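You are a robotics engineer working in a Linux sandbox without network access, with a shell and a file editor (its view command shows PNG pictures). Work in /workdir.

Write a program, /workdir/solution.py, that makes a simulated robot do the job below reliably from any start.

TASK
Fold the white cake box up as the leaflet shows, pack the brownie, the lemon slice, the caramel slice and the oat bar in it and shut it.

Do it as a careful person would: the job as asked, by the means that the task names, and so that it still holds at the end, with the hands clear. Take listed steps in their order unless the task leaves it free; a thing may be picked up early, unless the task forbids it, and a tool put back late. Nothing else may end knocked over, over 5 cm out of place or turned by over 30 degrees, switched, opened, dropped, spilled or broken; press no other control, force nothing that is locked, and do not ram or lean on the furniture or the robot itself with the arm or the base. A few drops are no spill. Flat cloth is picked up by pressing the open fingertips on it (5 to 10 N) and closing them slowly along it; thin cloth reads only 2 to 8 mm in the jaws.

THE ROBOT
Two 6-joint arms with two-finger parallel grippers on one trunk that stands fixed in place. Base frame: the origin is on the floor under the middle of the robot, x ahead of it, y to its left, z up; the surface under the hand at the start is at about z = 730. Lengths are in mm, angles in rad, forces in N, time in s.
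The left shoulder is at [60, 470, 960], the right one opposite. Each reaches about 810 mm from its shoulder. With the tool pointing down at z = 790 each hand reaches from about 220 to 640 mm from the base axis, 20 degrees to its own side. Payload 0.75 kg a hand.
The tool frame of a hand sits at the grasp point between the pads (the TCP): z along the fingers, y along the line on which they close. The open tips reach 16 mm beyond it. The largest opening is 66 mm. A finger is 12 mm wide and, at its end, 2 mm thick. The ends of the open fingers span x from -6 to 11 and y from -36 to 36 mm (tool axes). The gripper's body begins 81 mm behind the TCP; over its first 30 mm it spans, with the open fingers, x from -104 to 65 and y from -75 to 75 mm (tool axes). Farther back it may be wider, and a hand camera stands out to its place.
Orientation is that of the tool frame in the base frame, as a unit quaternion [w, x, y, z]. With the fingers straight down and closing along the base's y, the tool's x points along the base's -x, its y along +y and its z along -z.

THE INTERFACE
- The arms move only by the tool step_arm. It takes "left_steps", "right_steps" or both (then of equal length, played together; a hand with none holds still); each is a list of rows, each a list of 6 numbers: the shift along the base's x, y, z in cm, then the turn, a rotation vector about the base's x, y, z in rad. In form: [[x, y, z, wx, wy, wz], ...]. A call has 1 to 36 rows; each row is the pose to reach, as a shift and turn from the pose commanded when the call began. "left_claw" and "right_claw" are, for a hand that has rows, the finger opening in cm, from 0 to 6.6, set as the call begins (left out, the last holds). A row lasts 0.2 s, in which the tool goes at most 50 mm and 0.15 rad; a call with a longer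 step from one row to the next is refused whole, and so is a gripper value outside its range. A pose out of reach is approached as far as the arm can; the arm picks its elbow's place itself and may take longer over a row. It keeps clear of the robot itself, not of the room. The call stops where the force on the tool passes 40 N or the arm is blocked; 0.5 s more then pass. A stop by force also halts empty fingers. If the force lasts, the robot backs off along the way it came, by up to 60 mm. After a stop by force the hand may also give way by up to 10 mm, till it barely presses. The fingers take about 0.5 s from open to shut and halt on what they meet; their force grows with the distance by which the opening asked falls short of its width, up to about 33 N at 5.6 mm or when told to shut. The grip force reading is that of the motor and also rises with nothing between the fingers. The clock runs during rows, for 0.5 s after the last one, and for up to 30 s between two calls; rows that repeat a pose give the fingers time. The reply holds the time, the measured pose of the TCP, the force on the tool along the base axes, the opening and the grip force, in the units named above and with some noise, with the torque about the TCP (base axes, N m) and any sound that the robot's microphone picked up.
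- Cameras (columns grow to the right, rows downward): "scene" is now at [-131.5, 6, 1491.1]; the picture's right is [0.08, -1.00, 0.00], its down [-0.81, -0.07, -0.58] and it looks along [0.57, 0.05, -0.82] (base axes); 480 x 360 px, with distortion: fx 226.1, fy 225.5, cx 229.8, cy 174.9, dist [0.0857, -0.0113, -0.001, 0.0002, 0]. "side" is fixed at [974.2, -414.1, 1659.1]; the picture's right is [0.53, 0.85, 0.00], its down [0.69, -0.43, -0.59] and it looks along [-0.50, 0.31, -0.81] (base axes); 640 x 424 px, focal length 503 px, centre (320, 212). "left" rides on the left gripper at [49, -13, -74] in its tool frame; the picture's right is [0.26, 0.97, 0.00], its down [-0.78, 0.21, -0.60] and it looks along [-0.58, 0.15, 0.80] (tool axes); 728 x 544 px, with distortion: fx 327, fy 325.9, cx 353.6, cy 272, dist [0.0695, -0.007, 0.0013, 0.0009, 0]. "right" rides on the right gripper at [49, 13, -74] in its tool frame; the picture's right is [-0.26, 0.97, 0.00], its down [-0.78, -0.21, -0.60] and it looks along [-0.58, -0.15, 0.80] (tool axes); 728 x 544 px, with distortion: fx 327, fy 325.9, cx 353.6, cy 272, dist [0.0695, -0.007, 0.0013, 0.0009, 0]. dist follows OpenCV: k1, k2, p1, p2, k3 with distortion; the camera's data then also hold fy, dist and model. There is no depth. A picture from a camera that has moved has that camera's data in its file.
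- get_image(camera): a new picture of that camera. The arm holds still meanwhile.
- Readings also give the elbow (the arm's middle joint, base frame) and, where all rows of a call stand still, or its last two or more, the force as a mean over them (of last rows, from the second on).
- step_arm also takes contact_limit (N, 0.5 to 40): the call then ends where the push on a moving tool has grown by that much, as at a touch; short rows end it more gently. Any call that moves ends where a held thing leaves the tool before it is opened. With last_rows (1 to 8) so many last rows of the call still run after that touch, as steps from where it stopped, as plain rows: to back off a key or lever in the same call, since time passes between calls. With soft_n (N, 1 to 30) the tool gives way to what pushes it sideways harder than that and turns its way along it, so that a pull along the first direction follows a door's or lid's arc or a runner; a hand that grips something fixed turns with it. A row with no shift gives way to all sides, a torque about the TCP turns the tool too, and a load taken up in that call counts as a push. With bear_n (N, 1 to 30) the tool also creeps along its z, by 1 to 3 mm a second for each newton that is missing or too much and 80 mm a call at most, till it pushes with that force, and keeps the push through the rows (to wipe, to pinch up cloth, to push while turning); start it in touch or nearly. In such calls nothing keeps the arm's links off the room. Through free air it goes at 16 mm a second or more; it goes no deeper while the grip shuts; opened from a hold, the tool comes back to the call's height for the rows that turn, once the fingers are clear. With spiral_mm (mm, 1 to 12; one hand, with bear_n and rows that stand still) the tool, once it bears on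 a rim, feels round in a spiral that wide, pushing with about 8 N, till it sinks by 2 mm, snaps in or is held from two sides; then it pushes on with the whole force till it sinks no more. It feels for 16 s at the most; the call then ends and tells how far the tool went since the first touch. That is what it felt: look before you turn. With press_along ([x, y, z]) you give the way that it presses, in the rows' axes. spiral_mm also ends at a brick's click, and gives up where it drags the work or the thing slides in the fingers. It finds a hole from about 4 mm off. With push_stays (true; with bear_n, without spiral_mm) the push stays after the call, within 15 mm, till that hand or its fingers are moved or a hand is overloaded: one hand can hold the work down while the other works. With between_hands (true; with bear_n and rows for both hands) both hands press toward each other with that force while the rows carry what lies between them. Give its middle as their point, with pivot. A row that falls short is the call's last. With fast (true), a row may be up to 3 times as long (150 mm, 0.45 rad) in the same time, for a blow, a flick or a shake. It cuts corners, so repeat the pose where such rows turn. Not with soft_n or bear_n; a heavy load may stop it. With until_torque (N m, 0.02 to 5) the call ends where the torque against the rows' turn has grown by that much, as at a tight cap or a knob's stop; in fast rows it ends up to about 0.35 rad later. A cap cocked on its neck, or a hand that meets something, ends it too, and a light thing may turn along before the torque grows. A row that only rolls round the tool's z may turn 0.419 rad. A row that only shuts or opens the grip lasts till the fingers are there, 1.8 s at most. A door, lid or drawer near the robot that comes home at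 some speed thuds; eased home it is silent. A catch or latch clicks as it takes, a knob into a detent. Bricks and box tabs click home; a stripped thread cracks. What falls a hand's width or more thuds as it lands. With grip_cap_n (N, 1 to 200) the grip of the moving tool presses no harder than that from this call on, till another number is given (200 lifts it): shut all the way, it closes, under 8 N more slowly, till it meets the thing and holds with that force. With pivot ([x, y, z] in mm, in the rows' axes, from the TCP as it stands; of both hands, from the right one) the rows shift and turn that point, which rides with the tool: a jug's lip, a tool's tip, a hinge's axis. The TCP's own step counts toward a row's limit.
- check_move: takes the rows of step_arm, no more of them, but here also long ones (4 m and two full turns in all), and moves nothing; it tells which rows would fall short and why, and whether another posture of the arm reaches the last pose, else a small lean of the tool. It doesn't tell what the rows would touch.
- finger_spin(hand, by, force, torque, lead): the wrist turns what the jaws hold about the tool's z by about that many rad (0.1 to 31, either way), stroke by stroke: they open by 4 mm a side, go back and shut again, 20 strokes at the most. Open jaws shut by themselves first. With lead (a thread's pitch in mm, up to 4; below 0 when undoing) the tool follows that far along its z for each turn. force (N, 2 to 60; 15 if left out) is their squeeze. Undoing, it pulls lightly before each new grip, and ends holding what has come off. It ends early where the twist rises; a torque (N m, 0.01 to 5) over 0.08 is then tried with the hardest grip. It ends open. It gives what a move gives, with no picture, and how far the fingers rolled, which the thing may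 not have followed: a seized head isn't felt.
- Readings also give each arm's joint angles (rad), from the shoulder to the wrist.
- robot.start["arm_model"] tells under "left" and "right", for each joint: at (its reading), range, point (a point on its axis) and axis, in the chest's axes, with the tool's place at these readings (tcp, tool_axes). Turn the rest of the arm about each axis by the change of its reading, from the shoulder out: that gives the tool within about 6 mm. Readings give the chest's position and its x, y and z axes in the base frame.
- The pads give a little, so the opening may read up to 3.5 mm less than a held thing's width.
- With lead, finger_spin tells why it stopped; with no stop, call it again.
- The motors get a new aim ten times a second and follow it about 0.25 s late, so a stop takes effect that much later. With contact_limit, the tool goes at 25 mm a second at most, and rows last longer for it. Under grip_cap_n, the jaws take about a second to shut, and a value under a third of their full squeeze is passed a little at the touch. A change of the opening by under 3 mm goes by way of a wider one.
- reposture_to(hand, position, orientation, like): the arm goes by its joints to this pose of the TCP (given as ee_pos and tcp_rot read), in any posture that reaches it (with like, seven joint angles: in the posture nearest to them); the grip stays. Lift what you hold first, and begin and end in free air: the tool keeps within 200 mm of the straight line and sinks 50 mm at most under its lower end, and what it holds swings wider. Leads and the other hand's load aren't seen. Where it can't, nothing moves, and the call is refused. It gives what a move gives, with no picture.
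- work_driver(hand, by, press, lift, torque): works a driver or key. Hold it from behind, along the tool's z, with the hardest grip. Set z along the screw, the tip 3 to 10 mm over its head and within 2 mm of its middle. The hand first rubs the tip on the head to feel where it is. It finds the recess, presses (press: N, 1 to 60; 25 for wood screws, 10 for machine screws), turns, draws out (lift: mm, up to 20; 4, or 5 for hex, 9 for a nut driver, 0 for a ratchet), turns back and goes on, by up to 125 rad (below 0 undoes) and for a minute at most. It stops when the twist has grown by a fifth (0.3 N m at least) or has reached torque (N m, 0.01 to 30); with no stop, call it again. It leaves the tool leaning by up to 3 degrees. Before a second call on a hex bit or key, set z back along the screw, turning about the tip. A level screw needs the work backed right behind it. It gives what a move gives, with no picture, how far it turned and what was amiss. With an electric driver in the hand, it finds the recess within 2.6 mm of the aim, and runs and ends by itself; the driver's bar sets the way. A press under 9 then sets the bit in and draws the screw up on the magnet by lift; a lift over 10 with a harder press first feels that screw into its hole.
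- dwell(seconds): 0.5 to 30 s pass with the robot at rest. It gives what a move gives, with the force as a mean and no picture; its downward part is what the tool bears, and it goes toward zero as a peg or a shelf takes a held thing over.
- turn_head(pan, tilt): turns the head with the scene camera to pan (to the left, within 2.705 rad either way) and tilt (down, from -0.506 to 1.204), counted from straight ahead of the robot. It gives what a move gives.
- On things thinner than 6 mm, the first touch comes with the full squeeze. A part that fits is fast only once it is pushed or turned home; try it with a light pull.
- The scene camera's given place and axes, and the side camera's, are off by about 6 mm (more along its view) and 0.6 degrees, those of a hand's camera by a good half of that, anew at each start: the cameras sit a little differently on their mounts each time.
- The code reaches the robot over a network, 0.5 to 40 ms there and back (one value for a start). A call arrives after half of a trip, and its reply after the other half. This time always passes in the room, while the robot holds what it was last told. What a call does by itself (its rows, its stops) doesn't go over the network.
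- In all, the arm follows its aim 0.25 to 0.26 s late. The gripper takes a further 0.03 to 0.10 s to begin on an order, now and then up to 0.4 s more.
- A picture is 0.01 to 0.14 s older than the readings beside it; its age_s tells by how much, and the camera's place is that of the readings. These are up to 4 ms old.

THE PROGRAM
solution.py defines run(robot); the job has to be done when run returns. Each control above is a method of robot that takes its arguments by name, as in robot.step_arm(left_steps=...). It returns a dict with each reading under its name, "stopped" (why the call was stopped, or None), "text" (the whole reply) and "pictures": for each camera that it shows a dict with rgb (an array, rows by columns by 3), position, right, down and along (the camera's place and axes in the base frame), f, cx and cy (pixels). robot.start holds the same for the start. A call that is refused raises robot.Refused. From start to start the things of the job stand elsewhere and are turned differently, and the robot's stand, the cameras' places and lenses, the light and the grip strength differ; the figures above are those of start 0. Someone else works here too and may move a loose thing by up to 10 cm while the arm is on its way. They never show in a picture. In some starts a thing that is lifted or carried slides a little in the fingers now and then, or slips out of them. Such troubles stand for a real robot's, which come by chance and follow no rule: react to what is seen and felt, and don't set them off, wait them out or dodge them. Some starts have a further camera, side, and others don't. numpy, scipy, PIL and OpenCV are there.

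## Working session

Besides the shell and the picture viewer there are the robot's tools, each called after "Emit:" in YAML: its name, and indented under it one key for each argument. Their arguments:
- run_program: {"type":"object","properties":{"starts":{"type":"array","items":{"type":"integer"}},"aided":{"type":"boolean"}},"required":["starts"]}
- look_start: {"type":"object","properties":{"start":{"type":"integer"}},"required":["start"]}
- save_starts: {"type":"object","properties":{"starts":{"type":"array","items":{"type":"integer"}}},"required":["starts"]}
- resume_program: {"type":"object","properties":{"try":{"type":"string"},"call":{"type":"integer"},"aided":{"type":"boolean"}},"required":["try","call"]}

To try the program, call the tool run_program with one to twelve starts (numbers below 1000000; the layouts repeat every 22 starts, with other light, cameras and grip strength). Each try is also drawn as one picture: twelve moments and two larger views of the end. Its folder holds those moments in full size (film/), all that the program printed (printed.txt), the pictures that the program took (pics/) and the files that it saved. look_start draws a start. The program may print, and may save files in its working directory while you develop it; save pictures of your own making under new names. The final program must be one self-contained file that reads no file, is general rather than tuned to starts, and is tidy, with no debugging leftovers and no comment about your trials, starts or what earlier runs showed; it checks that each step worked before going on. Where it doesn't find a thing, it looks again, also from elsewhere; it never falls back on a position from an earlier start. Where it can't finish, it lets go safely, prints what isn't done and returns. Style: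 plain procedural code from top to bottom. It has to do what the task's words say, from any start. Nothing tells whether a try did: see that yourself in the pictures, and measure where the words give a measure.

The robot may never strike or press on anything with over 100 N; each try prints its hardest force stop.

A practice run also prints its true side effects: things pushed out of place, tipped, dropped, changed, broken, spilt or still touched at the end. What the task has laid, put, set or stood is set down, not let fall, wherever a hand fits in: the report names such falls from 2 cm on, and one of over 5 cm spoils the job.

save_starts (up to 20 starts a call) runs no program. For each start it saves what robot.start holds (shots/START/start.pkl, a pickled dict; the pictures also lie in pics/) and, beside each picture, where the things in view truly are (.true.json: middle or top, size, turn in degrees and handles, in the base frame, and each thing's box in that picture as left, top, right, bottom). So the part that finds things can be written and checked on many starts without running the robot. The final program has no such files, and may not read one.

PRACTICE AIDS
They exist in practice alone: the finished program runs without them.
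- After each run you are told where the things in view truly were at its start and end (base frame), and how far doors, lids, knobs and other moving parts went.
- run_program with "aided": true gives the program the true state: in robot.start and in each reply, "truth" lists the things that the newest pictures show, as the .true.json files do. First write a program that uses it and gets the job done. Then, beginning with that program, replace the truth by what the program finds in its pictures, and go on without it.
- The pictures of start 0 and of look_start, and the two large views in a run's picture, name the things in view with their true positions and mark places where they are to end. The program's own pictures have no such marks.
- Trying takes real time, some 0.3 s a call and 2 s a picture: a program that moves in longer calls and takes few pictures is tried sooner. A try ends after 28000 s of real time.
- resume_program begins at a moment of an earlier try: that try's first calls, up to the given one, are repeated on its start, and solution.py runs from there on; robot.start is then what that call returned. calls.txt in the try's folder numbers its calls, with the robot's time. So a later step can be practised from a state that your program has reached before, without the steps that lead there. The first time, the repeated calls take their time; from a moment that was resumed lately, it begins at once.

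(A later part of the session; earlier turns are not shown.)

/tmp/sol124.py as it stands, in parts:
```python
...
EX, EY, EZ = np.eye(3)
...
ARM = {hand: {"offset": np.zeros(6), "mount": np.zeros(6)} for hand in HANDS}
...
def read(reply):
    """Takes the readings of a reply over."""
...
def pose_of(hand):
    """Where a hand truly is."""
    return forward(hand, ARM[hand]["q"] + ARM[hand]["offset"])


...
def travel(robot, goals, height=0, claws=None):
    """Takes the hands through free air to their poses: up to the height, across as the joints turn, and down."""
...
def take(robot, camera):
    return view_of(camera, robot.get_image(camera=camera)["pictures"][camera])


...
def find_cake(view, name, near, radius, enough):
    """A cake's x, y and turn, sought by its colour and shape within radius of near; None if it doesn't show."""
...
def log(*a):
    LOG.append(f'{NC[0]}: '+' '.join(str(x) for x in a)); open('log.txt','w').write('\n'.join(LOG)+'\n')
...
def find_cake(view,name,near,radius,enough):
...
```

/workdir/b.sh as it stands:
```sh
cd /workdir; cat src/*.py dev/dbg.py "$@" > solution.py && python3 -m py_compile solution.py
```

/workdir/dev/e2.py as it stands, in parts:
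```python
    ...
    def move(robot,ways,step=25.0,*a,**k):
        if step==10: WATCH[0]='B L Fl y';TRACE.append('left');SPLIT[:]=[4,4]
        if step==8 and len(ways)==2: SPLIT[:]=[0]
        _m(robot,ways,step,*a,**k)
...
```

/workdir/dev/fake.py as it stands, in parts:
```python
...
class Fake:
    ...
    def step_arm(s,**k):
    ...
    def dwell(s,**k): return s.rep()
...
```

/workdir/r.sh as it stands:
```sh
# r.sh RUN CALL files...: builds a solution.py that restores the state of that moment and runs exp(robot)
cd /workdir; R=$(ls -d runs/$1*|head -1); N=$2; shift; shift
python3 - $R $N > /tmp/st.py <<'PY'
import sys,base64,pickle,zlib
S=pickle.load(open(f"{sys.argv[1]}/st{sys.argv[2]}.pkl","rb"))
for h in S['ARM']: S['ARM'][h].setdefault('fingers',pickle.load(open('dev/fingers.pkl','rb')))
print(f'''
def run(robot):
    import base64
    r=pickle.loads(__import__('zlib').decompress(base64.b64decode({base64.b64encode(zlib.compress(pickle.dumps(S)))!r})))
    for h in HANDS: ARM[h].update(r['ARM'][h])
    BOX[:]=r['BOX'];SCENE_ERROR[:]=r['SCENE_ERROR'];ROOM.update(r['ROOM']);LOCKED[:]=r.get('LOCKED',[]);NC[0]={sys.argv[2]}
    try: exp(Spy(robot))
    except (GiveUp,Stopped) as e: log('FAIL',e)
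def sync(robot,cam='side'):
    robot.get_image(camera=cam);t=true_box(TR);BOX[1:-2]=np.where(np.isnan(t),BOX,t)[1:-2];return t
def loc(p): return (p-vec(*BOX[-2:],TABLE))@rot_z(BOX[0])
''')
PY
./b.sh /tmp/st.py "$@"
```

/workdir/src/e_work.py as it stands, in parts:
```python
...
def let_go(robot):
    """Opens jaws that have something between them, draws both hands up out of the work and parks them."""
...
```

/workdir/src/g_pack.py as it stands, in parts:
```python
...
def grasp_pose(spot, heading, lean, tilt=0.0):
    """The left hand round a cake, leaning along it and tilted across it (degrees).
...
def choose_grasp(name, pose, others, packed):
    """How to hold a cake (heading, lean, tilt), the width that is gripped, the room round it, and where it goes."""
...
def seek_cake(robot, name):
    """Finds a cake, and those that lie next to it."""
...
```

```bash
cd /workdir; cat > dev/e5.py <<'E'
def reach_cake(robot,name):
    pose,others=seek_cake(robot,name)
    for back, radius in (((10, 0, -80), 14), ((0, 0, -40), 5)):
        grasp, width, room, spot = choose_grasp(name, pose, others, {})
        point, tool = grasp_pose(pose, *grasp)
        travel(robot, {"left": (point + tool @ back, tool)}, claws={"left": 66})
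        pose = find_cake(take(robot, "left"), name, pose, radius, 0.7)
    point, tool = grasp_pose(pose, *grasp)
    log(name,grasp,pose[:2]-TR[name]['centre'][:2],TR[name]['size'])
    move(robot, {"left": [(point - 34 * tool[:, 2], tool)] * 2 + [(point, tool)] * 2}, 8,{"left": min(66, width + 1.5 * max(room, 5))})
    move(robot, {"left": [(point, tool)] * 4}, claws={"left": width + 4}, grip_cap_n=4)
    log(pose_of('left')[0]-point,point[2])
    return point,tool
def jaws(robot,w,cap,rows=7):
    r=robot.step_arm(left_steps=[[0]*6]*rows,left_claw=w/10,grip_cap_n=cap);read(r);return r
def series(robot,name,L):
    point,tool=reach_cake(robot,name);out=[]
    for cap,w in L:
        r=jaws(robot,w,cap);d=robot.dwell(seconds=2)
        out.append(f"c{cap}a{w}: {r['left_width']}/{r['left_grip_force']} {d['left_width']}/{d['left_grip_force']};")
        if r['stopped']: break
        jaws(robot,42,cap)
    log(*out)
    jaws(robot,50,5);let_go(robot)
def exp(robot):
    series(robot,'lemon slice',[(4,w) for w in range(37,24,-1)])
    series(robot,'caramel slice',[(c,0) for c in (1,1.5,2,2.5,3,4,5,6,7)])
    series(robot,'oat bar',[(200,w) for w in range(37,24,-1)])
E
./r.sh 162_start243 372 dev/e5.py
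```

```text
(no output)
```

Emit:
resume_program:
  try: "162_start243"
  call: 372
  aided: true

```text
start 243: the program ran to its end; ended at 1321 s after 134 calls; force stops 0; side effects: none; picture: runs/163_start243/film.png
truly, at the start (base frame, mm): white cake box middle [436.0, -12.0, 731.0], turned -164.0 degrees; brownie middle [588.0, 304.0, 746.0], turned 105.0 degrees; white cake box inside top [436.0, -13.0, 733.0], turned -164.0 degrees; lemon slice middle [519.0, 283.0, 744.0], turned 100.0 degrees; caramel slice middle [448.0, 266.0, 745.0], turned 98.0 degrees; oat bar middle [377.0, 258.0, 745.0], turned 104.0 degrees; chimney biscuit middle [518.0, 478.0, 766.0], turned -90.0 degrees; small steel tray middle [483.0, 278.0, 735.0], turned 102.0 degrees; forked tree biscuit middle [566.0, 478.0, 776.0], turned -90.0 degrees; white cake box right side middle [313.0, -46.0, 731.0], turned to 0.0 degrees (shut 90.0, open 0.0); fence biscuit middle [518.0, 563.0, 760.0], turned -90.0 degrees; white cake box right front ear middle [283.0, 63.0, 731.0], turned to -0.0 degrees (shut 90.0, open 0.0); white cake box inner wall middle [390.0, 152.0, 731.0], turned to -0.0 degrees (shut 90.0, open 0.0); snowman biscuit middle [566.0, 563.0, 775.0], turned -90.0 degrees; forked tree biscuit middle [614.0, 478.0, 776.0], turned -90.0 degrees; white cake box front wall middle [406.0, 97.0, 731.0], turned to -0.0 degrees (shut 90.0, open 0.0)
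truly, at the end (base frame, mm): white cake box middle [382.0, -48.0, 731.0], turned -180.0 degrees; brownie middle [330.0, -5.0, 745.0], turned 91.0 degrees; white cake box inside top [382.0, -50.0, 733.0], turned -180.0 degrees; lemon slice middle [517.0, 282.0, 744.0], turned 100.0 degrees; caramel slice middle [448.0, 268.0, 745.0], turned 98.0 degrees; oat bar middle [372.0, 257.0, 745.0], turned 104.0 degrees; white cake box lid flap middle [384.0, -332.0, 839.0], turned to 61.4 degrees (shut 90.0, open 0.0); white cake box lid middle [383.0, -256.0, 786.0], turned to -2.0 degrees (shut 90.0, open 0.0); white cake box right lid wing middle [286.0, -252.0, 805.0], turned to 90.6 degrees (shut 90.0, open 0.0); white cake box left lid wing middle [480.0, -251.0, 805.0], turned to 89.9 degrees (shut 90.0, open 0.0); chimney biscuit middle [518.0, 478.0, 766.0], turned -90.0 degrees; forked tree biscuit middle [566.0, 478.0, 776.0], turned -90.0 degrees; small steel tray middle [481.0, 278.0, 735.0], turned 102.0 degrees; fence biscuit middle [518.0, 563.0, 760.0], turned -90.0 degrees; snowman biscuit middle [566.0, 563.0, 775.0], turned -90.0 degrees; forked tree biscuit middle [614.0, 478.0, 776.0], turned -90.0 degrees
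truly, parts that move: white cake box right side turns from 90 (shut) to 0 (open) degrees: 0 at the start, 0 to 148.7 on the way, 89.2 at the end; white cake box right front ear turns from 90 (shut) to 0 (open) degrees: -0 at the start, -29.8 to 151.1 on the way, 89.6 at the end; white cake box inner wall turns from 90 (shut) to 0 (open) degrees: -0 at the start, -0 to 135.6 on the way, 89.9 at the end; white cake box front wall turns from 90 (shut) to 0 (open) degrees: -0 at the start, -0.2 to 90.6 on the way, 89.4 at the end; white cake box right back ear turns from 90 (shut) to 0 (open) degrees: 0 at the start, -30.2 to 147.3 on the way, 85 at the end; white cake box right lid wing turns from 90 (shut) to 0 (open) degrees: 0 at the start, 0 to 159.8 on the way, 90.6 at the end; white cake box lid flap turns from 90 (shut) to 0 (open) degrees: 0 at the start, 0 to 105.9 on the way, 61.4 at the end; white cake box lid turns from 90 (shut) to 0 (open) degrees: 0 at the start, -2 to 7.2 on the way, -2 at the end
```

```bash
cd /workdir; cat runs/163*/log.txt
```

```text
378: lemon slice (np.float64(4.888667234836117), 0, 0) [-1.   0.3] [64.0, 38.0, 21.0]
380: [-0.   0.  -0.8] 739.0
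384: STOP stopped in row 6 (left hand): the held thing left the tool; the commanded pose is now the measured one
385: c4a37: 36.6/1.2 36.6/0.3; c4a36: 35.9/0.9 35.9/1.0;
404: caramel slice (np.float64(4.843288674284264), 0, 0) [-0.4  0.1] [64.0, 38.0, 22.0]
406: [ 1.2 -0.4  0.4] 739.0
433: c1a0: 36.5/1.2 36.5/0.9; c1.5a0: 35.6/1.1 35.6/1.0; c2a0: 32.1/3.4 32.2/3.9; c2.5a0: 31.8/4.2 32.1/3.6; c3a0: 33.8/2.6 33.8/2.0; c4a0: 32.2/4.1 32.2/4.5; c5a0: 32.8/3.1 32.8/3.2; c6a0: 32.1/4.3 32.1/4.0; c7a0: 31.2/5.3 31.2/5.3;
452: oat bar (np.float64(4.949753758655919), 0, 0) [-1.9  2.3] [75.0, 38.0, 22.0]
454: [-2.2 -0.4 -1.4] 739.0
493: c200a37: 37.4/1.7 37.4/1.5; c200a36: 36.6/3.5 36.6/3.4; c200a35: 36.6/4.6 36.6/4.8; c200a34: 35.6/7.3 35.6/7.3; c200a33: 35.4/11.5 35.4/11.2; c200a32: 35.1/13.9 35.1/13.8; c200a31: 34.7/16.7 34.7/16.8; c200a30: 34.4/19.4 34.4/20.8; c200a29: 34.1/24.1 34.1/24.5; c200a28: 33.3/24.6 33.3/25.2; c200a27: 33.1/25.2 33.1/25.1; c200a26: 33.2/26.1 33.2/26.0; c200a25: 33.4/21.8 33.4/22.5;
```

```bash
cd /workdir; python3 - <<'E'
s=open('dev/e5.py').read();s=s[:s.index('def exp')]
s=s.replace("if r['stopped']: break","if d['left_grip_force']<0.8 and w<34: break")
open('dev/e5.py','w').write(s)
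E
cat > /tmp/x.py <<'E'
def exp(robot):
    series(robot,'lemon slice',[(200,w) for w in np.arange(37.5,28,-0.5)])
    series(robot,'caramel slice',[(4,31)]*6+[(200,w) for w in np.arange(37,28,-0.5)])
    series(robot,'brownie',[(200,w) for w in range(42,30,-1)])
E
./r.sh 162_start243 372 dev/e5.py /tmp/x.py
```

```text
(no output)
```

Emit:
resume_program:
  try: "162_start243"
  call: 372
  aided: true

```text
start 243: the program ran to its end; ended at 1416 s after 181 calls; force stops 0; side effects: brownie broken; lemon slice broken; caramel slice broken; picture: runs/164_start243/film.png
truly, at the start (base frame, mm): white cake box middle [436.0, -12.0, 731.0], turned -164.0 degrees; brownie middle [588.0, 304.0, 746.0], turned 105.0 degrees; white cake box inside top [436.0, -13.0, 733.0], turned -164.0 degrees; lemon slice middle [519.0, 283.0, 744.0], turned 100.0 degrees; caramel slice middle [448.0, 266.0, 745.0], turned 98.0 degrees; oat bar middle [377.0, 258.0, 745.0], turned 104.0 degrees; chimney biscuit middle [518.0, 478.0, 766.0], turned -90.0 degrees; small steel tray middle [483.0, 278.0, 735.0], turned 102.0 degrees; forked tree biscuit middle [566.0, 478.0, 776.0], turned -90.0 degrees; white cake box right side middle [313.0, -46.0, 731.0], turned to 0.0 degrees (shut 90.0, open 0.0); fence biscuit middle [518.0, 563.0, 760.0], turned -90.0 degrees; white cake box right front ear middle [283.0, 63.0, 731.0], turned to -0.0 degrees (shut 90.0, open 0.0); white cake box inner wall middle [390.0, 152.0, 731.0], turned to -0.0 degrees (shut 90.0, open 0.0); snowman biscuit middle [566.0, 563.0, 775.0], turned -90.0 degrees; forked tree biscuit middle [614.0, 478.0, 776.0], turned -90.0 degrees; white cake box front wall middle [406.0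, 97.0, 731.0], turned to -0.0 degrees (shut 90.0, open 0.0)
truly, at the end (base frame, mm): white cake box middle [383.0, -49.0, 731.0], turned -180.0 degrees; brownie middle [331.0, -9.0, 745.0], turned 94.0 degrees; white cake box inside top [383.0, -50.0, 733.0], turned -180.0 degrees; lemon slice middle [517.0, 283.0, 744.0], turned 99.0 degrees; caramel slice middle [448.0, 268.0, 745.0], turned 98.0 degrees; oat bar middle [377.0, 258.0, 745.0], turned 104.0 degrees; white cake box lid flap middle [384.0, -331.0, 842.0], turned to 61.3 degrees (shut 90.0, open 0.0); white cake box lid middle [383.0, -255.0, 787.0], turned to -1.9 degrees (shut 90.0, open 0.0); white cake box right lid wing middle [287.0, -251.0, 807.0], turned to 90.6 degrees (shut 90.0, open 0.0); white cake box left lid wing middle [480.0, -250.0, 807.0], turned to 89.9 degrees (shut 90.0, open 0.0); chimney biscuit middle [518.0, 478.0, 766.0], turned -90.0 degrees; forked tree biscuit middle [566.0, 478.0, 776.0], turned -90.0 degrees; small steel tray middle [483.0, 278.0, 735.0], turned 102.0 degrees; fence biscuit middle [518.0, 563.0, 760.0], turned -90.0 degrees; snowman biscuit middle [566.0, 563.0, 775.0], turned -90.0 degrees; forked tree biscuit middle [614.0, 478.0, 776.0], turned -90.0 degrees
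truly, parts that move: white cake box right side turns from 90 (shut) to 0 (open) degrees: 0 at the start, 0 to 89.2 on the way, 89.2 at the end; white cake box right front ear turns from 90 (shut) to 0 (open) degrees: -0 at the start, -0 to 89.6 on the way, 89.6 at the end; white cake box inner wall turns from 90 (shut) to 0 (open) degrees: -0 at the start, -0 to 90.1 on the way, 90.1 at the end; white cake box front wall turns from 90 (shut) to 0 (open) degrees: -0 at the start, -0 to 89.4 on the way, 89.4 at the end; white cake box lid flap turns from 90 (shut) to 0 (open) degrees: 61.4 at the start, 61.3 to 61.4 on the way, 61.3 at the end; white cake box lid turns from 90 (shut) to 0 (open) degrees: -2 at the start, -2 to -1.9 on the way, -1.9 at the end; white cake box right lid wing turns from 90 (shut) to 0 (open) degrees: 90.6 at the start, 90.6 to 90.6 on the way, 90.6 at the end; white cake box left lid wing turns from 90 (shut) to 0 (open) degrees: 89.9 at the start, 89.9 to 89.9 on the way, 89.9 at the end
```

```bash
cd /workdir; cat runs/164*/log.txt
```

```text
378: lemon slice (np.float64(4.878195259324151), 0, 0) [-1.2  0.1] [64.0, 38.0, 21.0]
380: [-0.   0.5 -0.7] 739.0
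390: STOP stopped in row 4 (left hand): the held thing left the tool; the commanded pose is now the measured one
393: STOP stopped in row 3 (left hand): the held thing left the tool; the commanded pose is now the measured one
396: STOP stopped in row 3 (left hand): the held thing left the tool; the commanded pose is now the measured one
402: STOP stopped in row 4 (left hand): the held thing left the tool; the commanded pose is now the measured one
405: STOP stopped in row 3 (left hand): the held thing left the tool; the commanded pose is now the measured one
417: STOP stopped in row 3 (left hand): the held thing left the tool; the commanded pose is now the measured one
418: c200a37.5: 37.6/0.6 37.6/0.8; c200a37.0: 37.2/0.8 37.2/0.7; c200a36.5: 36.5/0.9 36.5/0.9; c200a36.0: 36.1/0.5 35.8/0.3; c200a35.5: 35.2/1.2 35.2/1.0; c200a35.0: 35.1/0.0 35.4/1.3; c200a34.5: 34.7/1.5 34.7/0.9; c200a34.0: 33.7/1.1 33.7/1.3; c200a33.5: 34.4/2.3 34.1/1.0; c200a33.0: 33.4/1.8 33.4/1.8; c200a32.5: 33.2/1.8 33.2/1.9; c200a32.0: 32.5/1.5 32.5/1.7; c200a31.5: 31.3/0.1 31.6/0.7;
437: caramel slice (np.float64(4.8537606497962305), 0, 0) [-0.6  0.4] [64.0, 38.0, 22.0]
439: [ 0.4 -0.4 -0.2] 739.0
455: STOP stopped in row 7 (left hand): the held thing left the tool; the commanded pose is now the measured one
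483: c4a31: 33.4/2.6 33.4/2.4; c4a31: 32.4/3.4 32.4/3.8; c4a31: 33.0/3.2 33.0/2.6; c4a31: 32.8/3.2 32.8/3.2; c4a31: 32.0/3.5 32.0/3.5; c4a31: 31.1/0.6 31.1/1.1; c200a37.0: 37.4/0.2 37.4/0.0; c200a36.5: 36.0/0.1 36.0/0.1; c200a36.0: 36.1/0.1 36.1/0.1; c200a35.5: 35.1/0.1 35.1/0.1; c200a35.0: 35.0/0.1 35.0/0.1; c200a34.5: 34.0/0.1 34.0/0.0; c200a34.0: 34.0/0.1 34.0/0.0; c200a33.5: 33.7/0.8 33.7/1.0; c200a33.0: 32.9/1.2 33.1/0.3;
502: brownie (np.float64(4.783947479716457), 0, -6) [-1.3  1.6] [52.0, 42.0, 24.0]
504: [ 0.4 -0.4 -0.8] 741.0905692653531
511: STOP stopped in row 4 (left hand): the held thing left the tool; the commanded pose is now the measured one
514: STOP stopped in row 3 (left hand): the held thing left the tool; the commanded pose is now the measured one
517: STOP stopped in row 3 (left hand): the held thing left the tool; the commanded pose is now the measured one
520: STOP stopped in row 3 (left hand): the held thing left the tool; the commanded pose is now the measured one
523: STOP stopped in row 3 (left hand): the held thing left the tool; the commanded pose is now the measured one
540: c200a42: 42.1/0.7 42.1/0.4; c200a41: 41.0/0.7 41.3/1.4; c200a40: 39.4/1.5 39.4/1.3; c200a39: 42.1/0.0 39.6/1.3; c200a38: 41.0/0.1 38.1/2.9; c200a37: 39.6/1.0 37.7/2.0; c200a36: 38.7/0.0 36.2/1.6; c200a35: 35.5/2.2 35.5/1.9; c200a34: 34.8/3.1 34.8/2.9; c200a33: 33.8/3.1 33.9/3.4; c200a32: 32.6/4.4 32.6/5.1; c200a31: 32.5/5.6 32.5/5.2;
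```

```bash
cd /workdir; cat >> dev/e5.py <<'E'
def lifts(robot,name,L,cap=5):
    for w in L:
        point,tool=reach_cake(robot,name)
        r=jaws(robot,w,cap,8);out=[f"a{w}: {r['left_width']}/{r['left_grip_force']}"]
        try:
            move(robot,{'left':[(point+15*EZ,tool)]},10,carrying=True)
            for i in range(3):
                t=[t for t in robot.get_image(camera='left')['truth'] if t['name']==name][0]
                out.append(f"{ARM['left']['width']}/{ARM['left']['grip']} dz{t['centre'][2]-pose_of('left')[0][2]:.1f} t{t['tilt']};")
                if i<2: read(robot.dwell(seconds=6))
            move(robot,{'left':[(point+2*EZ,tool)]},10,carrying=True)
        except Stopped: pass
        log(*out);jaws(robot,50,5);let_go(robot)
E
cat > /tmp/x.py <<'E'
def exp(robot):
    lifts(robot,'lemon slice',[35,34,33])
    lifts(robot,'caramel slice',[35,34,33])
    lifts(robot,'oat bar',[35,33])
    series(robot,'lemon slice',[(7,w) for w in np.arange(33,28,-0.5)])
    series(robot,'caramel slice',[(7,w) for w in np.arange(33,28,-0.5)])
E
./r.sh 162_start243 372 dev/e5.py /tmp/x.py
```

```text
(no output)
```

Emit:
resume_program:
  try: "162_start243"
  call: 372
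  aided: true

```text
start 243: the program ran to its end; ended at 1635 s after 321 calls; force stops 0; side effects: lemon slice broken; caramel slice broken; picture: runs/165_start243/film.png
truly, at the start (base frame, mm): white cake box middle [436.0, -12.0, 731.0], turned -164.0 degrees; brownie middle [588.0, 304.0, 746.0], turned 105.0 degrees; white cake box inside top [436.0, -13.0, 733.0], turned -164.0 degrees; lemon slice middle [519.0, 283.0, 744.0], turned 100.0 degrees; caramel slice middle [448.0, 266.0, 745.0], turned 98.0 degrees; oat bar middle [377.0, 258.0, 745.0], turned 104.0 degrees; chimney biscuit middle [518.0, 478.0, 766.0], turned -90.0 degrees; small steel tray middle [483.0, 278.0, 735.0], turned 102.0 degrees; forked tree biscuit middle [566.0, 478.0, 776.0], turned -90.0 degrees; white cake box right side middle [313.0, -46.0, 731.0], turned to 0.0 degrees (shut 90.0, open 0.0); fence biscuit middle [518.0, 563.0, 760.0], turned -90.0 degrees; white cake box right front ear middle [283.0, 63.0, 731.0], turned to -0.0 degrees (shut 90.0, open 0.0); white cake box inner wall middle [390.0, 152.0, 731.0], turned to -0.0 degrees (shut 90.0, open 0.0); snowman biscuit middle [566.0, 563.0, 775.0], turned -90.0 degrees; forked tree biscuit middle [614.0, 478.0, 776.0], turned -90.0 degrees; white cake box front wall middle [406.0, 97.0, 731.0], turned to -0.0 degrees (shut 90.0, open 0.0)
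truly, at the end (base frame, mm): white cake box middle [382.0, -48.0, 731.0], turned -180.0 degrees; brownie middle [330.0, -5.0, 745.0], turned 91.0 degrees; white cake box inside top [382.0, -50.0, 733.0], turned -180.0 degrees; lemon slice middle [523.0, 286.0, 744.0], turned 101.0 degrees; caramel slice middle [442.0, 264.0, 745.0], turned 99.0 degrees; oat bar middle [376.0, 258.0, 745.0], turned 104.0 degrees; white cake box lid flap middle [384.0, -332.0, 839.0], turned to 61.4 degrees (shut 90.0, open 0.0); white cake box lid middle [383.0, -256.0, 786.0], turned to -2.0 degrees (shut 90.0, open 0.0); white cake box right lid wing middle [286.0, -252.0, 805.0], turned to 90.6 degrees (shut 90.0, open 0.0); white cake box left lid wing middle [480.0, -251.0, 805.0], turned to 89.9 degrees (shut 90.0, open 0.0); chimney biscuit middle [518.0, 478.0, 766.0], turned -90.0 degrees; forked tree biscuit middle [566.0, 478.0, 776.0], turned -90.0 degrees; small steel tray middle [483.0, 278.0, 735.0], turned 102.0 degrees; fence biscuit middle [518.0, 563.0, 760.0], turned -90.0 degrees; snowman biscuit middle [566.0, 563.0, 775.0], turned -90.0 degrees; forked tree biscuit middle [614.0, 478.0, 776.0], turned -90.0 degrees
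truly, parts that move: white cake box right side turns from 90 (shut) to 0 (open) degrees: 0 at the start, 0 to 0 on the way, 0 at the end; white cake box right front ear turns from 90 (shut) to 0 (open) degrees: -0 at the start, -0 to -0 on the way, -0 at the end; white cake box inner wall turns from 90 (shut) to 0 (open) degrees: -0 at the start, -0 to 89.9 on the way, 89.9 at the end; white cake box front wall turns from 90 (shut) to 0 (open) degrees: -0 at the start, -0 to 89.4 on the way, 89.4 at the end; white cake box lid flap turns from 90 (shut) to 0 (open) degrees: 61.4 at the start, 61.4 to 61.4 on the way, 61.4 at the end; white cake box lid turns from 90 (shut) to 0 (open) degrees: -2 at the start, -2 to -2 on the way, -2 at the end; white cake box right lid wing turns from 90 (shut) to 0 (open) degrees: 90.6 at the start, 90.6 to 90.6 on the way, 90.6 at the end; white cake box left lid wing turns from 90 (shut) to 0 (open) degrees: 89.9 at the start, 89.9 to 89.9 on the way, 89.9 at the end
```

```bash
cd /workdir; grep -v '739.0$' runs/165*/log.txt | sed 's/(np.float.*//;s/; the comm.*//'
```

```text
378: lemon slice 
381: STOP stopped in row 3 (left hand): the held thing left the tool
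388: a35: 36.4/4.2 35.1/1.6 dz5.3 t1; 35.1/1.3 dz5.9 t1; 35.1/1.4 dz5.5 t1;
407: lemon slice 
417: a34: 34.8/1.6 34.8/1.7 dz3.1 t1; 34.8/1.6 dz3.5 t0; 34.8/1.9 dz2.6 t0;
436: lemon slice 
439: STOP stopped in row 6 (left hand): the held thing left the tool
446: a33: 33.5/2.6 33.3/2.5 dz4.7 t1; 33.3/3.0 dz4.7 t1; 33.3/2.6 dz4.8 t0;
465: caramel slice 
475: a35: 35.3/1.4 35.3/1.4 dz6.7 t0; 35.3/1.8 dz7.2 t0; 35.3/1.2 dz7.0 t1;
494: caramel slice 
497: STOP stopped in row 3 (left hand): the held thing left the tool
504: a34: 34.0/1.6 34.1/1.9 dz7.1 t0; 34.1/1.9 dz6.9 t0; 34.1/1.7 dz7.7 t0;
523: caramel slice 
526: STOP stopped in row 6 (left hand): the held thing left the tool
533: a33: 33.7/2.2 33.6/1.8 dz6.1 t1; 33.6/1.7 dz6.4 t0; 33.6/1.6 dz5.9 t0;
552: oat bar 
562: a35: 36.4/4.6 36.4/5.0 dz6.9 t0; 36.4/4.5 dz6.3 t0; 36.4/4.8 dz6.8 t0;
581: oat bar 
591: a33: 36.4/4.7 36.4/5.1 dz5.9 t1; 36.4/5.0 dz5.3 t1; 36.4/4.3 dz5.3 t1;
610: lemon slice 
616: STOP stopped in row 7 (left hand): the held thing left the tool
619: STOP stopped in row 5 (left hand): the held thing left the tool
625: STOP stopped in row 5 (left hand): the held thing left the tool
629: c7a33.0: 34.0/2.3 34.1/2.2; c7a32.5: 32.4/0.6 32.7/1.0; c7a32.0: 31.6/1.7 31.6/1.2; c7a31.5: 31.7/1.7 31.7/1.7; c7a31.0: 31.0/0.6 31.2/0.9; c7a30.5: 31.0/1.7 30.9/0.5;
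648: caramel slice 
651: STOP stopped in row 6 (left hand): the held thing left the tool
654: STOP stopped in row 4 (left hand): the held thing left the tool
660: STOP stopped in row 6 (left hand): the held thing left the tool
663: STOP stopped in row 5 (left hand): the held thing left the tool
666: STOP stopped in row 5 (left hand): the held thing left the tool
669: STOP stopped in row 7 (left hand): the held thing left the tool
680: c7a33.0: 34.1/2.2 33.3/1.7; c7a32.5: 32.7/2.3 32.7/2.6; c7a32.0: 32.2/1.9 32.2/2.9; c7a31.5: 35.9/0.1 31.3/2.5; c7a31.0: 33.0/4.3 31.3/2.0; c7a30.5: 37.0/0.0 31.0/2.1; c7a30.0: 30.3/2.6 30.3/2.5; c7a29.5: 30.1/2.5 30.1/2.6; c7a29.0: 29.1/3.7 29.1/3.9; c7a28.5: 29.4/3.8 29.4/4.5;
```

```bash
cd /workdir; cat > /tmp/x.py <<'E'
def rep(robot,name,L):
    point,tool=reach_cake(robot,name);out=[]
    for cap,w in L:
        r=jaws(robot,w,cap,1);d=robot.dwell(seconds=2)
        out.append(f"{r['left_width']}/{r['left_grip_force']} {d['left_width']}/{d['left_grip_force']};")
        r=robot.step_arm(left_steps=[[0]*6]*3)
        jaws(robot,w+8,cap)
    log(*out)
    jaws(robot,50,5);let_go(robot)
def exp(robot):
    rep(robot,'lemon slice',[(3,34)]*12)
    rep(robot,'caramel slice',[(3,34)]*12)
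    rep(robot,'brownie',[(3,37.5)]*12)
E
./r.sh 162_start243 372 dev/e5.py /tmp/x.py
```

```text
(no output)
```

Emit:
resume_program:
  try: "162_start243"
  call: 372
  aided: true

```text
start 243: the program ran to its end; ended at 1415 s after 207 calls; force stops 0; side effects: none; picture: runs/166_start243/film.png
truly, at the start (base frame, mm): white cake box middle [436.0, -12.0, 731.0], turned -164.0 degrees; brownie middle [588.0, 304.0, 746.0], turned 105.0 degrees; white cake box inside top [436.0, -13.0, 733.0], turned -164.0 degrees; lemon slice middle [519.0, 283.0, 744.0], turned 100.0 degrees; caramel slice middle [448.0, 266.0, 745.0], turned 98.0 degrees; oat bar middle [377.0, 258.0, 745.0], turned 104.0 degrees; chimney biscuit middle [518.0, 478.0, 766.0], turned -90.0 degrees; small steel tray middle [483.0, 278.0, 735.0], turned 102.0 degrees; forked tree biscuit middle [566.0, 478.0, 776.0], turned -90.0 degrees; white cake box right side middle [313.0, -46.0, 731.0], turned to 0.0 degrees (shut 90.0, open 0.0); fence biscuit middle [518.0, 563.0, 760.0], turned -90.0 degrees; white cake box right front ear middle [283.0, 63.0, 731.0], turned to -0.0 degrees (shut 90.0, open 0.0); white cake box inner wall middle [390.0, 152.0, 731.0], turned to -0.0 degrees (shut 90.0, open 0.0); snowman biscuit middle [566.0, 563.0, 775.0], turned -90.0 degrees; forked tree biscuit middle [614.0, 478.0, 776.0], turned -90.0 degrees; white cake box front wall middle [406.0, 97.0, 731.0], turned to -0.0 degrees (shut 90.0, open 0.0)
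truly, at the end (base frame, mm): white cake box middle [382.0, -49.0, 731.0], turned -180.0 degrees; brownie middle [331.0, -8.0, 745.0], turned 94.0 degrees; white cake box inside top [382.0, -50.0, 733.0], turned -180.0 degrees; lemon slice middle [516.0, 289.0, 744.0], turned 99.0 degrees; caramel slice middle [451.0, 269.0, 745.0], turned 98.0 degrees; oat bar middle [377.0, 258.0, 745.0], turned 104.0 degrees; white cake box lid flap middle [384.0, -331.0, 843.0], turned to 61.3 degrees (shut 90.0, open 0.0); white cake box lid middle [383.0, -255.0, 788.0], turned to -2.1 degrees (shut 90.0, open 0.0); white cake box right lid wing middle [286.0, -251.0, 807.0], turned to 90.6 degrees (shut 90.0, open 0.0); white cake box left lid wing middle [480.0, -249.0, 807.0], turned to 89.9 degrees (shut 90.0, open 0.0); chimney biscuit middle [518.0, 478.0, 766.0], turned -90.0 degrees; forked tree biscuit middle [566.0, 478.0, 776.0], turned -90.0 degrees; small steel tray middle [483.0, 278.0, 735.0], turned 102.0 degrees; fence biscuit middle [518.0, 563.0, 760.0], turned -90.0 degrees; snowman biscuit middle [566.0, 563.0, 775.0], turned -90.0 degrees; forked tree biscuit middle [614.0, 478.0, 776.0], turned -90.0 degrees
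truly, parts that move: white cake box right side turns from 90 (shut) to 0 (open) degrees: 0 at the start, 0 to 89.2 on the way, 89.2 at the end; white cake box right front ear turns from 90 (shut) to 0 (open) degrees: -0 at the start, -0 to 89.6 on the way, 89.6 at the end; white cake box inner wall turns from 90 (shut) to 0 (open) degrees: -0 at the start, -0 to 90.1 on the way, 90.1 at the end; white cake box front wall turns from 90 (shut) to 0 (open) degrees: -0 at the start, -0 to 89.4 on the way, 89.4 at the end; white cake box lid flap turns from 90 (shut) to 0 (open) degrees: 61.4 at the start, 61.3 to 61.4 on the way, 61.3 at the end; white cake box lid turns from 90 (shut) to 0 (open) degrees: -2 at the start, -2.2 to -1.9 on the way, -2.1 at the end; white cake box right lid wing turns from 90 (shut) to 0 (open) degrees: 90.6 at the start, 90.6 to 90.6 on the way, 90.6 at the end; white cake box left lid wing turns from 90 (shut) to 0 (open) degrees: 89.9 at the start, 89.9 to 89.9 on the way, 89.9 at the end
```

```bash
cd /workdir; grep -v '739.0$' runs/166*/log.txt | sed 's/(np.float.*//;s/; the comm.*//'
```

```text
378: lemon slice 
383: STOP stopped in row 1 (left hand): the held thing left the tool
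393: STOP stopped in row 1 (left hand): the held thing left the tool
401: STOP stopped in row 1 (left hand): the held thing left the tool
405: STOP stopped in row 1 (left hand): the held thing left the tool
409: STOP stopped in row 1 (left hand): the held thing left the tool
415: STOP stopped in row 1 (left hand): the held thing left the tool
417: STOP stopped in row 1 (left hand): the held thing left the tool
419: STOP stopped in row 1 (left hand): the held thing left the tool
428: 34.9/5.5 34.3/2.3; 33.9/6.3 34.4/2.1; 34.7/7.7 34.6/1.3; 34.3/1.3 34.4/1.0; 33.0/3.9 34.5/1.5; 34.6/2.0 34.5/2.2; 34.2/2.0 34.1/1.7; 34.2/1.5 34.0/1.7; 33.4/4.7 33.8/2.0; 34.7/0.5 38.0/0.0; 34.7/0.2 34.1/1.3; 34.3/0.8 34.2/0.1;
447: caramel slice 
452: STOP stopped in row 1 (left hand): the held thing left the tool
454: STOP stopped in row 1 (left hand): the held thing left the tool
458: STOP stopped in row 1 (left hand): the held thing left the tool
466: STOP stopped in row 1 (left hand): the held thing left the tool
470: STOP stopped in row 1 (left hand): the held thing left the tool
474: STOP stopped in row 1 (left hand): the held thing left the tool
484: STOP stopped in row 1 (left hand): the held thing left the tool
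486: STOP stopped in row 1 (left hand): the held thing left the tool
494: STOP stopped in row 1 (left hand): the held thing left the tool
497: 34.7/5.9 39.7/0.1; 37.4/0.1 34.3/1.1; 34.2/2.1 34.0/1.0; 33.9/3.0 34.2/1.1; 37.1/0.1 34.4/0.8; 35.5/0.1 34.1/0.5; 33.8/1.3 33.8/0.6; 34.8/5.6 34.3/0.8; 33.1/5.3 34.0/0.2; 33.8/0.7 33.8/1.1; 33.3/11.3 34.3/0.9; 33.7/2.0 33.7/0.9;
516: brownie 
518: [ 0.8  0.7 -1.4] 741.0905692653531
523: STOP stopped in row 1 (left hand): the held thing left the tool
541: STOP stopped in row 1 (left hand): the held thing left the tool
545: STOP stopped in row 3 (left hand): the held thing left the tool
547: STOP stopped in row 1 (left hand): the held thing left the tool
553: STOP stopped in row 1 (left hand): the held thing left the tool
557: STOP stopped in row 1 (left hand): the held thing left the tool
561: STOP stopped in row 1 (left hand): the held thing left the tool
563: STOP stopped in row 1 (left hand): the held thing left the tool
566: 38.2/2.5 38.2/2.0; 38.4/2.6 38.1/1.9; 39.1/3.7 38.3/2.4; 39.5/5.0 38.9/2.1; 37.9/0.8 43.0/0.2; 38.2/7.4 37.6/1.6; 38.4/7.0 37.9/3.2; 37.7/1.2 37.7/1.7; 36.5/4.5 37.4/1.8; 36.8/4.0 37.3/1.5; 38.1/5.6 49.8/3.6; 37.9/1.8 37.8/1.3;
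```

```bash
cd /workdir; cat > /tmp/x.py <<'E'
def rep(robot,name,L,w0):
    point,tool=reach_cake(robot,name);out=[]
    f=lambda r:f"{r['left_width']}/{r['left_grip_force']}"
    for cap in L:
        r=jaws(robot,0,1,8)
        d=robot.step_arm(left_steps=[[0]*6]*4,grip_cap_n=cap);read(d)
        move(robot,{'left':[(point+15*EZ,tool),(point+15*EZ+40*EY,tool),(point+15*EZ,tool)]},20)
        out.append(f"c{cap}: {f(r)} {f(d)} {ARM['left']['width']}/{ARM['left']['grip']};")
        move(robot,{'left':[(point+1*EZ,tool)]},10)
        jaws(robot,w0,cap)
    log(*out)
    jaws(robot,50,5);let_go(robot)
def exp(robot):
    L=[2,2,2,3,3,3,3,3,4,4,4]
    rep(robot,'lemon slice',L,43)
    rep(robot,'caramel slice',L,43)
    rep(robot,'oat bar',L[2:6],43)
    rep(robot,'brownie',L,46)
E
./r.sh 162_start243 372 dev/e5.py /tmp/x.py
```

```text
(no output)
```

Emit:
resume_program:
  try: "162_start243"
  call: 372
  aided: true

```text
start 243: the program ran to its end; ended at 1548 s after 269 calls; force stops 0; side effects: none; picture: runs/167_start243/film.png
truly, at the start (base frame, mm): white cake box middle [436.0, -12.0, 731.0], turned -164.0 degrees; brownie middle [588.0, 304.0, 746.0], turned 105.0 degrees; white cake box inside top [436.0, -13.0, 733.0], turned -164.0 degrees; lemon slice middle [519.0, 283.0, 744.0], turned 100.0 degrees; caramel slice middle [448.0, 266.0, 745.0], turned 98.0 degrees; oat bar middle [377.0, 258.0, 745.0], turned 104.0 degrees; chimney biscuit middle [518.0, 478.0, 766.0], turned -90.0 degrees; small steel tray middle [483.0, 278.0, 735.0], turned 102.0 degrees; forked tree biscuit middle [566.0, 478.0, 776.0], turned -90.0 degrees; white cake box right side middle [313.0, -46.0, 731.0], turned to 0.0 degrees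 (shut 90.0, open 0.0); fence biscuit middle [518.0, 563.0, 760.0], turned -90.0 degrees; white cake box right front ear middle [283.0, 63.0, 731.0], turned to -0.0 degrees (shut 90.0, open 0.0); white cake box inner wall middle [390.0, 152.0, 731.0], turned to -0.0 degrees (shut 90.0, open 0.0); snowman biscuit middle [566.0, 563.0, 775.0], turned -90.0 degrees; forked tree biscuit middle [614.0, 478.0, 776.0], turned -90.0 degrees; white cake box front wall middle [406.0, 97.0, 731.0], turned to -0.0 degrees (shut 90.0, open 0.0)
truly, at the end (base frame, mm): white cake box middle [382.0, -18.0, 731.0], turned 177.0 degrees; brownie middle [328.0, -1.0, 745.0], turned 94.0 degrees; white cake box inside top [382.0, -20.0, 733.0], turned 177.0 degrees; lemon slice middle [519.0, 279.0, 744.0], turned 100.0 degrees; caramel slice middle [447.0, 269.0, 745.0], turned 98.0 degrees; oat bar middle [377.0, 253.0, 745.0], turned 104.0 degrees; white cake box lid flap middle [368.0, -297.0, 848.0], turned to 61.3 degrees (shut 90.0, open 0.0); white cake box lid middle [371.0, -223.0, 791.0], turned to -2.0 degrees (shut 90.0, open 0.0); white cake box left lid wing middle [469.0, -222.0, 811.0], turned to 89.9 degrees (shut 90.0, open 0.0); chimney biscuit middle [518.0, 478.0, 766.0], turned -90.0 degrees; white cake box right lid wing middle [275.0, -213.0, 811.0], turned to 90.6 degrees (shut 90.0, open 0.0); forked tree biscuit middle [566.0, 478.0, 776.0], turned -90.0 degrees; small steel tray middle [483.0, 280.0, 735.0], turned 101.0 degrees; fence biscuit middle [518.0, 563.0, 760.0], turned -90.0 degrees; snowman biscuit middle [566.0, 563.0, 775.0], turned -90.0 degrees; forked tree biscuit middle [614.0, 478.0, 776.0], turned -90.0 degrees
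truly, parts that move: white cake box right side turns from 90 (shut) to 0 (open) degrees: 0 at the start, 0 to 89.2 on the way, 89.1 at the end; white cake box right front ear turns from 90 (shut) to 0 (open) degrees: -0 at the start, -0 to 89.6 on the way, 89.6 at the end; white cake box inner wall turns from 90 (shut) to 0 (open) degrees: -0 at the start, -0 to 90.2 on the way, 90.2 at the end; white cake box front wall turns from 90 (shut) to 0 (open) degrees: -0 at the start, -0 to 89.4 on the way, 89.4 at the end; white cake box lid flap turns from 90 (shut) to 0 (open) degrees: 61.4 at the start, 61.3 to 61.4 on the way, 61.3 at the end; white cake box lid turns from 90 (shut) to 0 (open) degrees: -2 at the start, -2 to -2 on the way, -2 at the end; white cake box right lid wing turns from 90 (shut) to 0 (open) degrees: 90.6 at the start, 90.6 to 90.6 on the way, 90.6 at the end; white cake box left lid wing turns from 90 (shut) to 0 (open) degrees: 89.9 at the start, 89.9 to 89.9 on the way, 89.9 at the end
```

```bash
cd /workdir; grep -v '739.0$' runs/167*/log.txt | sed 's/(np.float.*//;s/; the comm.*//'
```

```text
378: lemon slice 
435: c2: 36.5/0.4 30.7/2.9 31.6/3.8; c2: 35.9/1.5 32.9/2.5 32.8/2.2; c2: 31.6/2.9 31.9/3.2 31.9/3.1; c3: 36.3/1.3 35.2/1.3 35.2/1.4; c3: 32.2/3.8 32.0/3.2 32.0/3.2; c3: 32.1/3.4 32.3/3.4 32.3/3.1; c3: 33.8/1.4 33.8/2.0 33.8/1.7; c3: 30.3/2.2 31.2/4.1 31.2/3.7; c4: 36.9/0.8 34.1/1.6 33.3/1.8; c4: 32.9/2.5 32.6/2.4 32.6/2.6; c4: 35.8/0.5 32.4/2.8 32.4/2.5;
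454: caramel slice 
511: c2: 36.8/1.3 30.8/2.0 32.4/3.8; c2: 36.6/1.0 33.4/2.7 33.4/2.9; c2: 36.7/1.1 33.4/2.2 33.4/1.8; c3: 34.3/1.7 34.4/1.4 34.4/2.0; c3: 35.9/1.2 32.4/3.6 32.4/3.5; c3: 35.8/1.1 32.3/3.6 32.3/4.0; c3: 37.0/0.7 32.9/3.0 32.9/3.3; c3: 36.5/0.9 35.7/1.2 35.7/0.9; c4: 35.4/1.6 34.4/2.0 34.3/1.9; c4: 36.6/0.5 32.8/2.9 32.7/3.3; c4: 32.2/3.9 32.7/3.5 32.6/3.0;
530: oat bar 
552: c2: 36.8/2.7 36.8/2.5 37.4/1.4; c3: 36.6/3.4 37.1/3.1 36.9/2.7; c3: 37.0/1.9 37.0/3.3 37.0/3.0; c3: 36.9/2.6 36.9/2.3 36.9/3.1;
571: brownie 
573: [ 0.6  0.4 -0.8] 741.0905692653531
628: c2: 39.6/1.3 39.6/1.3 36.4/2.9; c2: 40.5/1.2 40.1/1.3 36.6/2.1; c2: 40.3/1.4 37.5/3.7 37.1/2.5; c3: 37.8/2.0 37.8/2.5 37.8/1.8; c3: 38.1/2.5 38.1/2.2 37.7/2.4; c3: 41.3/1.2 35.7/1.1 36.6/2.7; c3: 38.5/2.4 38.5/2.7 35.9/3.4; c3: 41.3/1.1 37.3/2.3 37.3/2.8; c4: 35.7/1.6 36.8/3.3 36.4/3.3; c4: 37.3/2.6 37.6/2.8 38.2/1.8; c4: 38.1/2.5 37.4/3.6 37.1/3.5;
```

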